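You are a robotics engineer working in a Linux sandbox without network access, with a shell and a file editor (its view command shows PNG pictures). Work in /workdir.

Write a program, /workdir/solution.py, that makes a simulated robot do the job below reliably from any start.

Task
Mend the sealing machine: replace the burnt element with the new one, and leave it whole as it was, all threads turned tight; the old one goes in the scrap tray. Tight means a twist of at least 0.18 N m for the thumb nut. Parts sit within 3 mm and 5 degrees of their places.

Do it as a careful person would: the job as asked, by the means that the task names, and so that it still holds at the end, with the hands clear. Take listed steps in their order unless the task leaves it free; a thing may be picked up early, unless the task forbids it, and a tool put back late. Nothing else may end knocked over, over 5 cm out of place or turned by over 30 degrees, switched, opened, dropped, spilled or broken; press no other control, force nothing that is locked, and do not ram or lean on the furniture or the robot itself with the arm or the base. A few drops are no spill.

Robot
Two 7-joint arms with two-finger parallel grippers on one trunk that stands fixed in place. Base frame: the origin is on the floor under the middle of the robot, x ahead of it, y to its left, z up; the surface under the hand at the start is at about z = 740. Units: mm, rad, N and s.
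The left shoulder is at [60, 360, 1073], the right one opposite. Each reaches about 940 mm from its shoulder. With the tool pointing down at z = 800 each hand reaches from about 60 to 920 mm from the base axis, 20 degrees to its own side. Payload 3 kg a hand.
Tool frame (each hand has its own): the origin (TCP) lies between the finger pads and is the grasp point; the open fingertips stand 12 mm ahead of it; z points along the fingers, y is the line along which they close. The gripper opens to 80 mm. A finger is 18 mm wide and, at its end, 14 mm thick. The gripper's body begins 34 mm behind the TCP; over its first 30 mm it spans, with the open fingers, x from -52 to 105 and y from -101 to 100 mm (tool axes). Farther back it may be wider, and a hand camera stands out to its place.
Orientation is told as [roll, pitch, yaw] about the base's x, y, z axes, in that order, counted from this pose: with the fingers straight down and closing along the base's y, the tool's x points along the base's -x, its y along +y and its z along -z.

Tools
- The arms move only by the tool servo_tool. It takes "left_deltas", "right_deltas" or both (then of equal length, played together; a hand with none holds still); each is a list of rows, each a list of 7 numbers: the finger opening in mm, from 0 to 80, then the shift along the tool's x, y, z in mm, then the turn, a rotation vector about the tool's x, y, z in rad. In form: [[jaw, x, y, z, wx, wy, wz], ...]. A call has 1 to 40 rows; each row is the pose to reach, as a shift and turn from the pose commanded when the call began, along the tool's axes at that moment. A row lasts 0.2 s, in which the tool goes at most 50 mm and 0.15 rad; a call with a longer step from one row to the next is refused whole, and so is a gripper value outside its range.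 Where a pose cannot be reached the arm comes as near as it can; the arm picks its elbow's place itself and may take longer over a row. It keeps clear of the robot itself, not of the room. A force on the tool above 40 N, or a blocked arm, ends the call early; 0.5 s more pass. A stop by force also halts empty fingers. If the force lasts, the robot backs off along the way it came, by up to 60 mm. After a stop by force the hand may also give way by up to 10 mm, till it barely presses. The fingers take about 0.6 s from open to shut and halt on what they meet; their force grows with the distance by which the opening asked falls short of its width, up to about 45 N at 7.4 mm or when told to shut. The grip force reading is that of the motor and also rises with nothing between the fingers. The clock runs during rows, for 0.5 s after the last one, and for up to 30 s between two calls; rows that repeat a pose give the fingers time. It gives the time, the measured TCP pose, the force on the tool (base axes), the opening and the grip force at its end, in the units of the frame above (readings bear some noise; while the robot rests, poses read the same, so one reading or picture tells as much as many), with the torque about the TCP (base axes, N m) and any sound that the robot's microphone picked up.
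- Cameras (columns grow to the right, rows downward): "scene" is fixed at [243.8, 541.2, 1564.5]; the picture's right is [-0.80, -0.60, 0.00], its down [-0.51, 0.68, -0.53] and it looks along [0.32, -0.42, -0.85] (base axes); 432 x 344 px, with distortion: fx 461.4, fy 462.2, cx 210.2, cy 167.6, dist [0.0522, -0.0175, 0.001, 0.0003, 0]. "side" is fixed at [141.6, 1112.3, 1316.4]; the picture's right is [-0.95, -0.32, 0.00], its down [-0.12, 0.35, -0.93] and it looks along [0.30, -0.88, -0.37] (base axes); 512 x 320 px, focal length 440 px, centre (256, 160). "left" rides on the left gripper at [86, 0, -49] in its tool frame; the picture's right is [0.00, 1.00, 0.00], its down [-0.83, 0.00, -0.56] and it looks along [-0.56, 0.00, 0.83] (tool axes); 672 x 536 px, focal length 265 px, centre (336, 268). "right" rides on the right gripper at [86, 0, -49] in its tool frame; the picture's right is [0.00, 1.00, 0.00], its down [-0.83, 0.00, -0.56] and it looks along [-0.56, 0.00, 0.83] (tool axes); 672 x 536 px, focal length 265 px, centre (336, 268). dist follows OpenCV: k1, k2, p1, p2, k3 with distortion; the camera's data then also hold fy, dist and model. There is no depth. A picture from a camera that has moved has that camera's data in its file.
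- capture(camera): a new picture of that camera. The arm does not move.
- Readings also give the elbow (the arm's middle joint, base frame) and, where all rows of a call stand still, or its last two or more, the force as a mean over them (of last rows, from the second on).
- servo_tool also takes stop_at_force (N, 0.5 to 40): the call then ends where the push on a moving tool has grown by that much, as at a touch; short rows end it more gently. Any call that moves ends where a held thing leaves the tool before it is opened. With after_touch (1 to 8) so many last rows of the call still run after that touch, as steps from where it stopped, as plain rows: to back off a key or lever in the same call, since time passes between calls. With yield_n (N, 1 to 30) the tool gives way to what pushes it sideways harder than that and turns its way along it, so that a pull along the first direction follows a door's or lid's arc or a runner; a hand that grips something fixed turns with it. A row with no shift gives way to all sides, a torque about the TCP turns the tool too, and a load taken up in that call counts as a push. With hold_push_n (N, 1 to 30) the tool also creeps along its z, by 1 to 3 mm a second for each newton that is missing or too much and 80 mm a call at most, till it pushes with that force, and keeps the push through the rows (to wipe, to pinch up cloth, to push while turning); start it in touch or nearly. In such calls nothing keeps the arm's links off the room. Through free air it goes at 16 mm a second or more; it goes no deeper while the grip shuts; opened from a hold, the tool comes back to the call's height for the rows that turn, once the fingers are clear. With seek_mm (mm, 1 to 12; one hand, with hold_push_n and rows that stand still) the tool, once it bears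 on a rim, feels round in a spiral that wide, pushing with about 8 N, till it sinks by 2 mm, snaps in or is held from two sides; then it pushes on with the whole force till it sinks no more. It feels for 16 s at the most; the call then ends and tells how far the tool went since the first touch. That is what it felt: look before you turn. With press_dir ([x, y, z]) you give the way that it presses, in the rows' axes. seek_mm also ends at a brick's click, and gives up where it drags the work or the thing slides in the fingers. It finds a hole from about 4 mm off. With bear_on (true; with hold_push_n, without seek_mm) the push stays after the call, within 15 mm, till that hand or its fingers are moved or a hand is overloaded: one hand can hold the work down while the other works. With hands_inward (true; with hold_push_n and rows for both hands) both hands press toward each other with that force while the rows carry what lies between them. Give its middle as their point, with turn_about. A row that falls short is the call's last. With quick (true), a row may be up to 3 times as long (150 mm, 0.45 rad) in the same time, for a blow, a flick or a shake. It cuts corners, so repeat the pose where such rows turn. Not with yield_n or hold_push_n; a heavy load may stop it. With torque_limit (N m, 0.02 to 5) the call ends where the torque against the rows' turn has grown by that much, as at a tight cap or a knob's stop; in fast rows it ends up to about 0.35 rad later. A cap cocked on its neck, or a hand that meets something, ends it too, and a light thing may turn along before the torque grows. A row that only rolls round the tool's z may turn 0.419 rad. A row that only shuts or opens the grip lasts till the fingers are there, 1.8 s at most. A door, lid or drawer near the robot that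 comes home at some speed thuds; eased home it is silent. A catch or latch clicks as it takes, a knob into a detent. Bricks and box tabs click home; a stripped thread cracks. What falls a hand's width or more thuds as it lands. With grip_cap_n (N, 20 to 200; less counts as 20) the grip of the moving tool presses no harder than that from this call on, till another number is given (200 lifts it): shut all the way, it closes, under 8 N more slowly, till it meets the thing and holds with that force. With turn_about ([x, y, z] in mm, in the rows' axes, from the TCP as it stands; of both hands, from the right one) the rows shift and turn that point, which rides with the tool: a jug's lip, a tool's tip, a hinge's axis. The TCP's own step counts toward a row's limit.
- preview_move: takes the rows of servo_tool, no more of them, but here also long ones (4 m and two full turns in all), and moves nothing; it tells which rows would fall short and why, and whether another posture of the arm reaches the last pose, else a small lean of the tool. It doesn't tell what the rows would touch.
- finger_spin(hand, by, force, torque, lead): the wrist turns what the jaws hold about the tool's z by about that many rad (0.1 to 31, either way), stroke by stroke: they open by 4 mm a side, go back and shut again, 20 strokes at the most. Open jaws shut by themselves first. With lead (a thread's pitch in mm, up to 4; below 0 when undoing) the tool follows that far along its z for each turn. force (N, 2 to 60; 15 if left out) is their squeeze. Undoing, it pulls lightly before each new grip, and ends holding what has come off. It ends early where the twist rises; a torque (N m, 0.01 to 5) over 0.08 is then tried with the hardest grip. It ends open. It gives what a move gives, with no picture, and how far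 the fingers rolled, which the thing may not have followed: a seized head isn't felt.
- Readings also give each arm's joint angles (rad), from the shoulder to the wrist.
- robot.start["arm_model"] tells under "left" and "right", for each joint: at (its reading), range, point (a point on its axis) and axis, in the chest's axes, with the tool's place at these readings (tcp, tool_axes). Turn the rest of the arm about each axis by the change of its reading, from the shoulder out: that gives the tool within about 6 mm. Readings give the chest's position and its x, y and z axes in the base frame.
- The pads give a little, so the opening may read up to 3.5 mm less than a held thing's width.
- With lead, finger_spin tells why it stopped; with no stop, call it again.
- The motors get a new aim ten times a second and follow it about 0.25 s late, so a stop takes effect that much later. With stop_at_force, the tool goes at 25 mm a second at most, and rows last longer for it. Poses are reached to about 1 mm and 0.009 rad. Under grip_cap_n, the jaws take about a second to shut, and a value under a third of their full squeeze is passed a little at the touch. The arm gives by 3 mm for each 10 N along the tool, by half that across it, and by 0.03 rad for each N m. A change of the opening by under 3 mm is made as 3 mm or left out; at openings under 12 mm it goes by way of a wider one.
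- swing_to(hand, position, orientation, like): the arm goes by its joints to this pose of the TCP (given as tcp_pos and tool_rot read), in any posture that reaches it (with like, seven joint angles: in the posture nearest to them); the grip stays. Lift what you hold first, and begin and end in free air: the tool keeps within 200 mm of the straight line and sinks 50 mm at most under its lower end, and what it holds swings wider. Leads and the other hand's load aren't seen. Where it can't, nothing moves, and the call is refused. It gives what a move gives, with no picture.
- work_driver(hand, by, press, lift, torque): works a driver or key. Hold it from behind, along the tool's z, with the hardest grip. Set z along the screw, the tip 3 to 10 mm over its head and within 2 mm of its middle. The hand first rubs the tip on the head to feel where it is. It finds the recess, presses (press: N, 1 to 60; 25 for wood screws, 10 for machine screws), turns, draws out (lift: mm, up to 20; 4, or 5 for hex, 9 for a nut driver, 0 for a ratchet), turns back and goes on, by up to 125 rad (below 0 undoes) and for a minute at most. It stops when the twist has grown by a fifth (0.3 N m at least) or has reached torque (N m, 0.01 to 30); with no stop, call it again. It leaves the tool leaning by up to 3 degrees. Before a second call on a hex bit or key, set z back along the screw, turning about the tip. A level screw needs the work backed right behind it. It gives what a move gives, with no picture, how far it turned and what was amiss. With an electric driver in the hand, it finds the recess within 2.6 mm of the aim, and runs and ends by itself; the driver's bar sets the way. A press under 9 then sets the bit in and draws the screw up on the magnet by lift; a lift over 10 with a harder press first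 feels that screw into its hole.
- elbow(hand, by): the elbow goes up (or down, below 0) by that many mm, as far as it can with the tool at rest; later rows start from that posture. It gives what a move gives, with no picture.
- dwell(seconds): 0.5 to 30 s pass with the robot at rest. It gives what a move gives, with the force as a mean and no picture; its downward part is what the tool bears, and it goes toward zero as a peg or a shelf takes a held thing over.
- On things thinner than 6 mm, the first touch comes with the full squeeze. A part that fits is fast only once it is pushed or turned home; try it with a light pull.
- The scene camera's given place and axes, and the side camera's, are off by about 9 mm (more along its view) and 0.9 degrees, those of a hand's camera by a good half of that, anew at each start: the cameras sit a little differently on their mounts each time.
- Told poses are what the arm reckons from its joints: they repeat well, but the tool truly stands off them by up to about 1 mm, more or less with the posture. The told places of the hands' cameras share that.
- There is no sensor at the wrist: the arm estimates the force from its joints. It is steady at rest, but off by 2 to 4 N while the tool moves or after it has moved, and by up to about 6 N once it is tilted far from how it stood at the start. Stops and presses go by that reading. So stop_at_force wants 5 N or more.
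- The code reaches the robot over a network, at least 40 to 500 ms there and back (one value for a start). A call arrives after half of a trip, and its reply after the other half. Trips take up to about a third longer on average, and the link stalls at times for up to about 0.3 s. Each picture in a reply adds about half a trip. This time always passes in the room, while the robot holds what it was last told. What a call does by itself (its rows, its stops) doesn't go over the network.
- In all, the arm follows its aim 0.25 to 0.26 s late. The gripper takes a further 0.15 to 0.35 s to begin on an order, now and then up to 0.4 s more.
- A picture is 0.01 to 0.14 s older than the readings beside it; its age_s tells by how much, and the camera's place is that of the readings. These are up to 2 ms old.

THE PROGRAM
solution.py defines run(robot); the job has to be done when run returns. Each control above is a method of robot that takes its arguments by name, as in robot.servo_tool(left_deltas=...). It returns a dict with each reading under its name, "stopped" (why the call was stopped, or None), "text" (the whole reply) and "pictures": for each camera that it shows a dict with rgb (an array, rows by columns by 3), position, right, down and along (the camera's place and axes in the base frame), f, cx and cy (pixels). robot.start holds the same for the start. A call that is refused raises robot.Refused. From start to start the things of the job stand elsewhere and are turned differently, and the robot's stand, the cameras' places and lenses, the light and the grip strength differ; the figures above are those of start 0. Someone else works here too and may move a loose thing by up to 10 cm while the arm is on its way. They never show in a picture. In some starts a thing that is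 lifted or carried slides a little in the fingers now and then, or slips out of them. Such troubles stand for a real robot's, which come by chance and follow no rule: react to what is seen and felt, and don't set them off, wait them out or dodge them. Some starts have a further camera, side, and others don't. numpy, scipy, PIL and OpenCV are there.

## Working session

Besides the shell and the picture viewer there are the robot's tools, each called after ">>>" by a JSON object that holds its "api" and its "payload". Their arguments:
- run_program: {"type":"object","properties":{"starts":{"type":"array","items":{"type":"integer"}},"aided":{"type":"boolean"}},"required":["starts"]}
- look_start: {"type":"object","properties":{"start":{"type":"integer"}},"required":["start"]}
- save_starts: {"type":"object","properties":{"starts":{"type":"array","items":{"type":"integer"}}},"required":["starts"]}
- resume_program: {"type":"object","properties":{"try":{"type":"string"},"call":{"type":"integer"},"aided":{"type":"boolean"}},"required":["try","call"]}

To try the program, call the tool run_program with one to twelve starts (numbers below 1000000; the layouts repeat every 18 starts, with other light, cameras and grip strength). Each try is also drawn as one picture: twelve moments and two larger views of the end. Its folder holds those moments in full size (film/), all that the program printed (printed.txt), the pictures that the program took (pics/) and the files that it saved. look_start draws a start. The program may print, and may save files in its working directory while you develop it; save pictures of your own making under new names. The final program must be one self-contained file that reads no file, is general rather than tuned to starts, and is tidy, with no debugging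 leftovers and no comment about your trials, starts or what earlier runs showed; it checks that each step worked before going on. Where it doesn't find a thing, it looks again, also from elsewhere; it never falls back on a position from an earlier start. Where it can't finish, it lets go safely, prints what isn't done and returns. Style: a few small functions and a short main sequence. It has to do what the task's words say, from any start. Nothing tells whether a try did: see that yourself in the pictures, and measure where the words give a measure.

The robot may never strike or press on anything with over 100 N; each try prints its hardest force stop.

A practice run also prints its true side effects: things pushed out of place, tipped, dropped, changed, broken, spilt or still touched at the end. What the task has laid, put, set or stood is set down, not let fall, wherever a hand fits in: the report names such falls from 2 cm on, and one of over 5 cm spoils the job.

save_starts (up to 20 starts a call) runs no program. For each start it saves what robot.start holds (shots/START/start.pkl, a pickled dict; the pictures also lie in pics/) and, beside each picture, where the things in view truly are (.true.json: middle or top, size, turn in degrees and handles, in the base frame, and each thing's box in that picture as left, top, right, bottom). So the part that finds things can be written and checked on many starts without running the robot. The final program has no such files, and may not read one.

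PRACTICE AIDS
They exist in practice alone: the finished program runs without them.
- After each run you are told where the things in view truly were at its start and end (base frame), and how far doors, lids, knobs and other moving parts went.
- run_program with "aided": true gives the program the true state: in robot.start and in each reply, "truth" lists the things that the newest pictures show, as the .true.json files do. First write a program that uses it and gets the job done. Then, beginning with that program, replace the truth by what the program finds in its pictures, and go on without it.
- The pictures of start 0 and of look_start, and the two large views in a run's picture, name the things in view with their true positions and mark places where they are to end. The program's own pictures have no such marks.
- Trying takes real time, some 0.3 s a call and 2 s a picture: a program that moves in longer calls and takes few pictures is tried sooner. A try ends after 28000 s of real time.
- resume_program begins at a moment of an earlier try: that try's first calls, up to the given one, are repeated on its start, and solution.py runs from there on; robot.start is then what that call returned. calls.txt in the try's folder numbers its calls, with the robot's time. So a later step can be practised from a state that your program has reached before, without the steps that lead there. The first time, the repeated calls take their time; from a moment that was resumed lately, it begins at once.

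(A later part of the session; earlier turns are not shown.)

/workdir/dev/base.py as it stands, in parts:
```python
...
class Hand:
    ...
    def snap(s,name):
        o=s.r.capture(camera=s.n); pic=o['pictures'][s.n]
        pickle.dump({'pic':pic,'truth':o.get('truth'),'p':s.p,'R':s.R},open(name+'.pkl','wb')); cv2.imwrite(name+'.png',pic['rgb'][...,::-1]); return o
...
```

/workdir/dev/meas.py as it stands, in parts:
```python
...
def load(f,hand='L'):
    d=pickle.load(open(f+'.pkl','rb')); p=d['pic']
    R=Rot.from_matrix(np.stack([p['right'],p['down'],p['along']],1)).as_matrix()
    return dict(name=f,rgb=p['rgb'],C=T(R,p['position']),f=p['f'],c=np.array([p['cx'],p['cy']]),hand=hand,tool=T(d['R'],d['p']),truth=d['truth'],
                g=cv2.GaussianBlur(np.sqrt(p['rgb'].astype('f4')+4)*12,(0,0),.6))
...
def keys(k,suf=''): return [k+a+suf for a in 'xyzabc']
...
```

View /workdir/v.png

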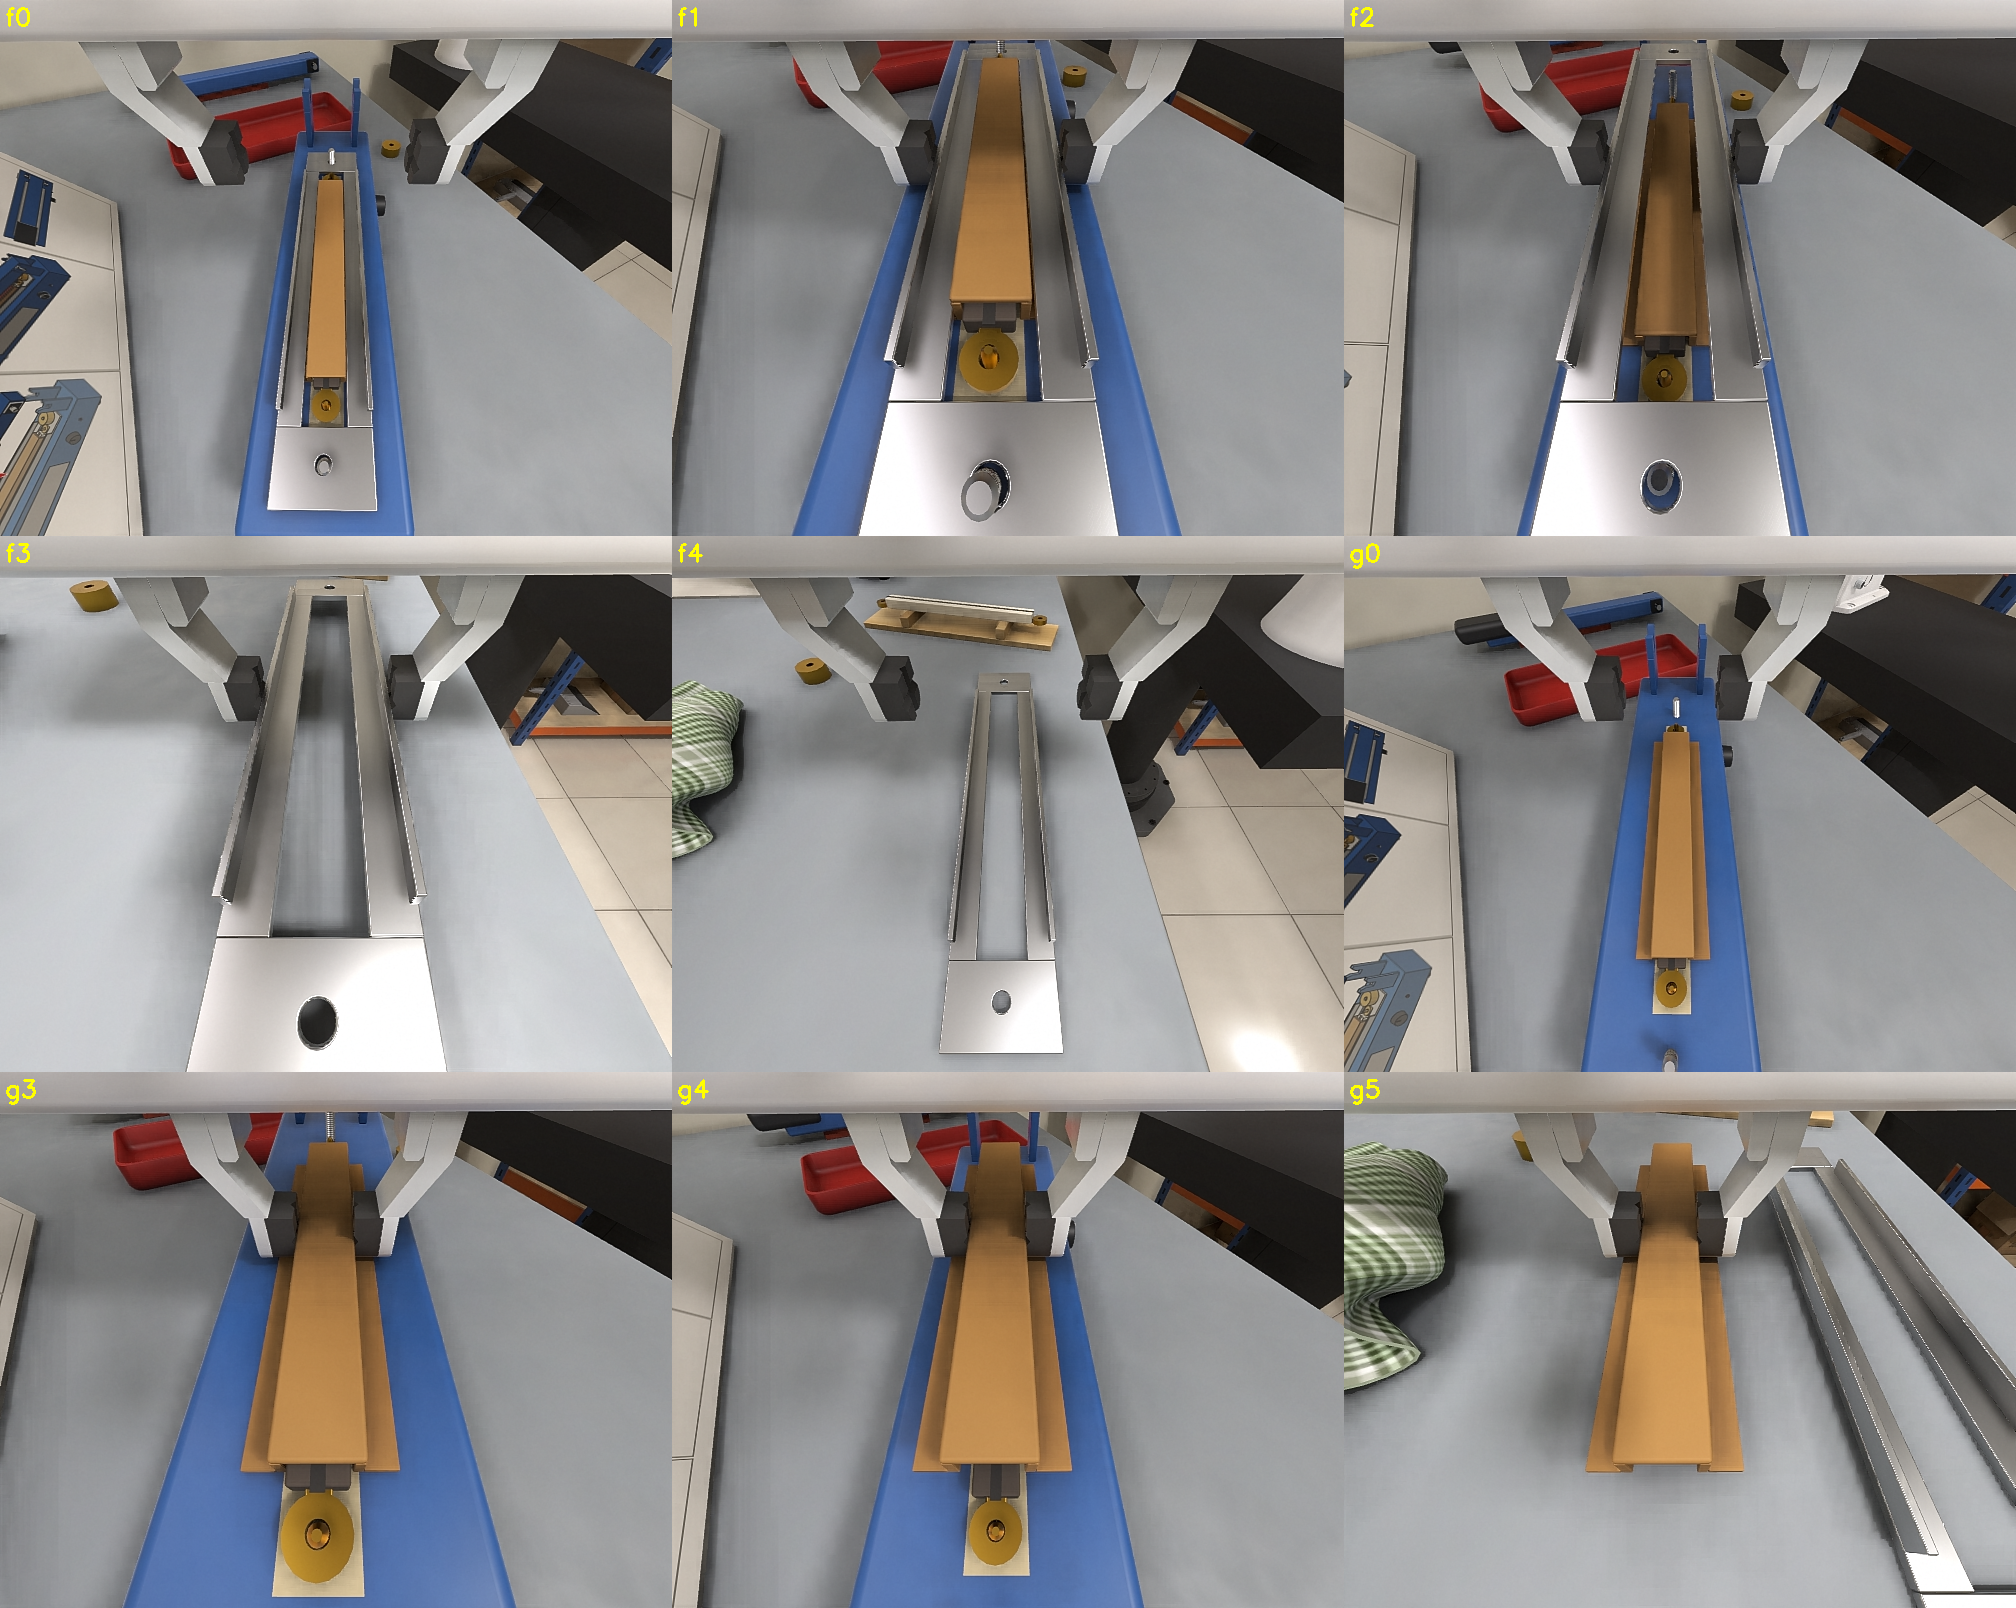

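View /workdir/v2.png

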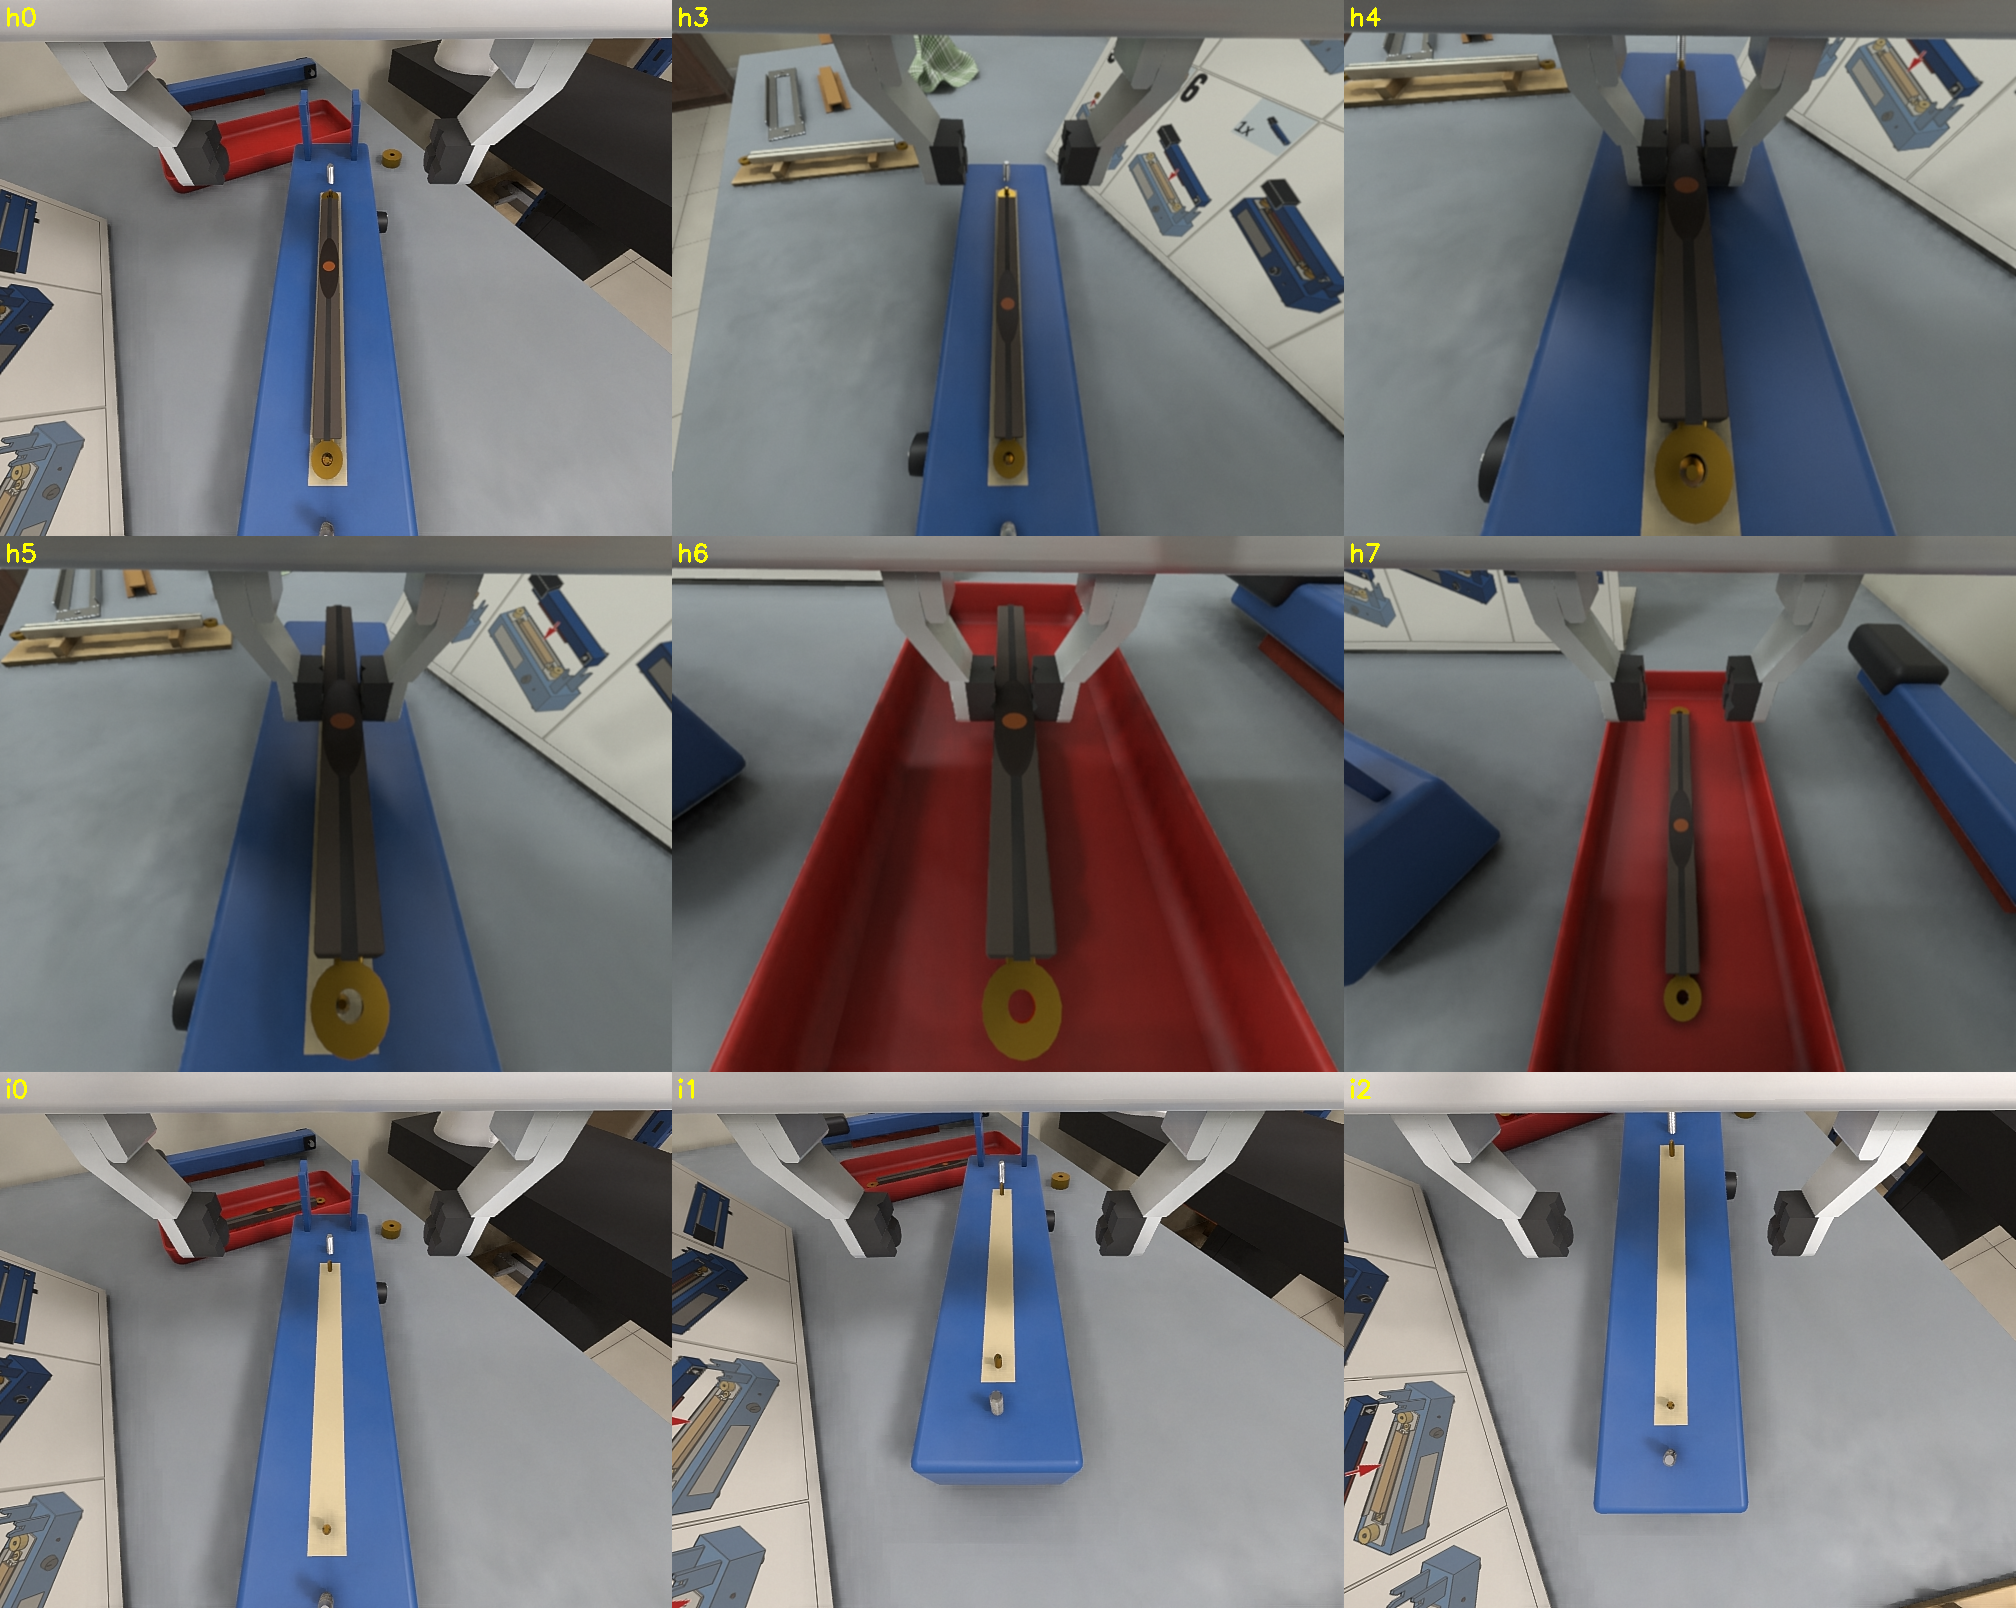

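```bash
cd /workdir; python3 - <<'E'
import pickle,cv2,numpy as np
ims=[]
for i in range(18):
    s=pickle.load(open(f'shots/{i}/start.pkl','rb'))
    a=[cv2.resize(s['pictures'][h]['rgb'][::-1,::-1,::-1],None,fx=.5,fy=.5,interpolation=cv2.INTER_AREA) for h in('left','right')]
    im=np.hstack(a); cv2.putText(im,str(i),(5,25),0,.8,(0,255,255),2); ims.append(im)
    print(i,s['left_tcp_pos'],s['right_tcp_pos'],s['left_tool_rot'],s['right_tool_rot'],s['chest position'],[ (round(s['pictures'][h]['f'],1),s['pictures'][h]['cx'],s['pictures'][h]['cy'],s['pictures'][h]['rgb'].shape) for h in('left','right')],list(s['pictures']))
cv2.imwrite('v.png',np.vstack([np.hstack(ims[i:i+3]) for i in range(0,18,3)]))
print(s.keys()); print(s['pictures']['left'].keys())
E
```

```text
0 [570.4, 276.1, 1064.3] [484.1, -207.2, 1110.8] [0.0, 0.0, 0.002] [0.0, 0.0, 0.0] [-0.2, -0.0, 1072.8] [(264.9, 336.0, 268.0, (536, 672, 3)), (264.9, 336.0, 268.0, (536, 672, 3))] ['scene', 'right', 'left', 'side']
1 [479.6, 73.5, 1007.2] [528.3, -324.3, 1109.2] [0.0, 0.0, 0.0] [0.0, 0.002, 0.002] [-0.0, 0.1, 1073.0] [(264.9, 336.0, 268.0, (536, 672, 3)), (264.9, 336.0, 268.0, (536, 672, 3))] ['scene', 'right', 'left', 'side']
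2 [478.5, 187.9, 1036.3] [539.6, -268.5, 1059.4] [0.0, 0.0, 0.0] [0.0, -0.001, 0.002] [0.0, 0.1, 1073.1] [(264.9, 336.0, 268.0, (536, 672, 3)), (264.9, 336.0, 268.0, (536, 672, 3))] ['scene', 'right', 'left', 'side']
3 [599.4, 250.2, 1023.9] [494.6, -221.6, 1036.6] [0.0, 0.0, 0.002] [0.0, 0.0, 0.002] [-0.1, 0.0, 1073.1] [(264.9, 336.0, 268.0, (536, 672, 3)), (264.9, 336.0, 268.0, (536, 672, 3))] ['scene', 'right', 'left', 'side']
4 [478.2, 202.9, 1096.0] [510.2, -172.2, 1113.7] [0.0, 0.0, 0.002] [0.0, -0.002, 0.002] [-0.1, 0.1, 1073.2] [(264.9, 336.0, 268.0, (536, 672, 3)), (264.9, 336.0, 268.0, (536, 672, 3))] ['scene', 'right', 'left', 'side']
5 [576.2, 393.5, 1022.9] [559.6, -184.1, 1064.8] [0.0, 0.0, 0.0] [0.0, 0.0, 0.002] [0.0, -0.0, 1072.9] [(264.9, 336.0, 268.0, (536, 672, 3)), (264.9, 336.0, 268.0, (536, 672, 3))] ['scene', 'right', 'left', 'side']
6 [638.5, 145.1, 1050.0] [561.4, -346.1, 1036.9] [0.002, 0.0, 0.005] [0.0, 0.0, 0.003] [0.0, -0.0, 1073.0] [(264.9, 336.0, 268.0, (536, 672, 3)), (264.9, 336.0, 268.0, (536, 672, 3))] ['scene', 'right', 'left', 'side']
7 [641.2, 190.7, 1073.5] [541.1, -228.1, 1016.9] [0.0, 0.0, 0.0] [0.0, 0.002, 0.002] [-0.0, -0.2, 1073.2] [(264.9, 336.0, 268.0, (536, 672, 3)), (264.9, 336.0, 268.0, (536, 672, 3))] ['scene', 'right', 'left', 'side']
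8 [626.9, 293.5, 1034.6] [475.7, -198.4, 1051.9] [0.0, 0.0, 0.0] [0.0, 0.0, 0.002] [-0.2, 0.0, 1073.0] [(264.9, 336.0, 268.0, (536, 672, 3)), (264.9, 336.0, 268.0, (536, 672, 3))] ['scene', 'right', 'left', 'side']
9 [602.3, 266.2, 1083.5] [562.0, -289.8, 1066.5] [0.0, 0.0, 0.0] [0.0, 0.0, 0.0] [-0.0, 0.1, 1073.0] [(264.9, 336.0, 268.0, (536, 672, 3)), (264.9, 336.0, 268.0, (536, 672, 3))] ['scene', 'right', 'left', 'side']
10 [638.1, 233.0, 1051.0] [515.4, -214.1, 1005.2] [0.0, 0.0, 0.002] [0.0, 0.0, 0.0] [-0.0, 0.2, 1073.1] [(264.9, 336.0, 268.0, (536, 672, 3)), (264.9, 336.0, 268.0, (536, 672, 3))] ['scene', 'right', 'left', 'side']
11 [622.0, 288.8, 1032.4] [512.3, -287.9, 1058.7] [0.0, 0.0, 0.0] [0.0, 0.0, 0.002] [0.1, 0.1, 1072.9] [(264.9, 336.0, 268.0, (536, 672, 3)), (264.9, 336.0, 268.0, (536, 672, 3))] ['scene', 'right', 'left', 'side']
12 [497.0, 162.3, 1103.8] [593.2, -239.6, 1030.0] [0.0, 0.0, 0.0] [0.0, 0.0, 0.002] [0.1, 0.1, 1073.0] [(264.9, 336.0, 268.0, (536, 672, 3)), (264.9, 336.0, 268.0, (536, 672, 3))] ['scene', 'right', 'left', 'side']
13 [544.9, 166.7, 1050.2] [492.1, -194.5, 1013.9] [0.0, 0.0, 0.0] [0.0, 0.003, -0.005] [-0.0, -0.0, 1073.0] [(264.9, 336.0, 268.0, (536, 672, 3)), (264.9, 336.0, 268.0, (536, 672, 3))] ['scene', 'right', 'left', 'side']
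14 [554.1, 178.7, 1037.1] [518.6, -253.7, 1014.7] [0.0, 0.0, 0.0] [0.002, 0.0, 0.0] [-0.2, 0.1, 1073.0] [(264.9, 336.0, 268.0, (536, 672, 3)), (264.9, 336.0, 268.0, (536, 672, 3))] ['scene', 'right', 'left', 'side']
15 [536.7, 150.7, 1084.4] [497.2, -207.3, 1050.1] [-0.002, 0.0, 0.0] [0.0, 0.0, 0.002] [0.0, -0.0, 1073.2] [(264.9, 336.0, 268.0, (536, 672, 3)), (264.9, 336.0, 268.0, (536, 672, 3))] ['scene', 'right', 'left', 'side']
16 [513.3, 178.2, 1084.7] [633.6, -256.4, 1084.4] [0.0, 0.0, 0.0] [0.0, 0.0, 0.0] [0.0, 0.1, 1073.0] [(264.9, 336.0, 268.0, (536, 672, 3)), (264.9, 336.0, 268.0, (536, 672, 3))] ['scene', 'right', 'left', 'side']
17 [563.4, 128.0, 1015.4] [604.7, -311.8, 1055.5] [0.0, -0.001, 0.0] [0.0, 0.0, 0.002] [-0.0, 0.0, 1073.2] [(264.9, 336.0, 268.0, (536, 672, 3)), (264.9, 336.0, 268.0, (536, 672, 3))] ['scene', 'right', 'left', 'side']
dict_keys(['stopped', 'text', 'time', 'left_tcp_pos', 'left_tool_rot', 'left_force', 'left_wrist_torque', 'left_width', 'left_gripper_force', 'left_joint angles', 'left_elbow', 'right_tcp_pos', 'right_tool_rot', 'right_force', 'right_wrist_torque', 'right_width', 'right_gripper_force', 'right_joint angles', 'right_elbow', 'chest position', 'chest axes', 'pictures', 'arm_model'])
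dict_keys(['position', 'right', 'down', 'along', 'f', 'cx', 'cy', 'age_s', 'rgb'])
```

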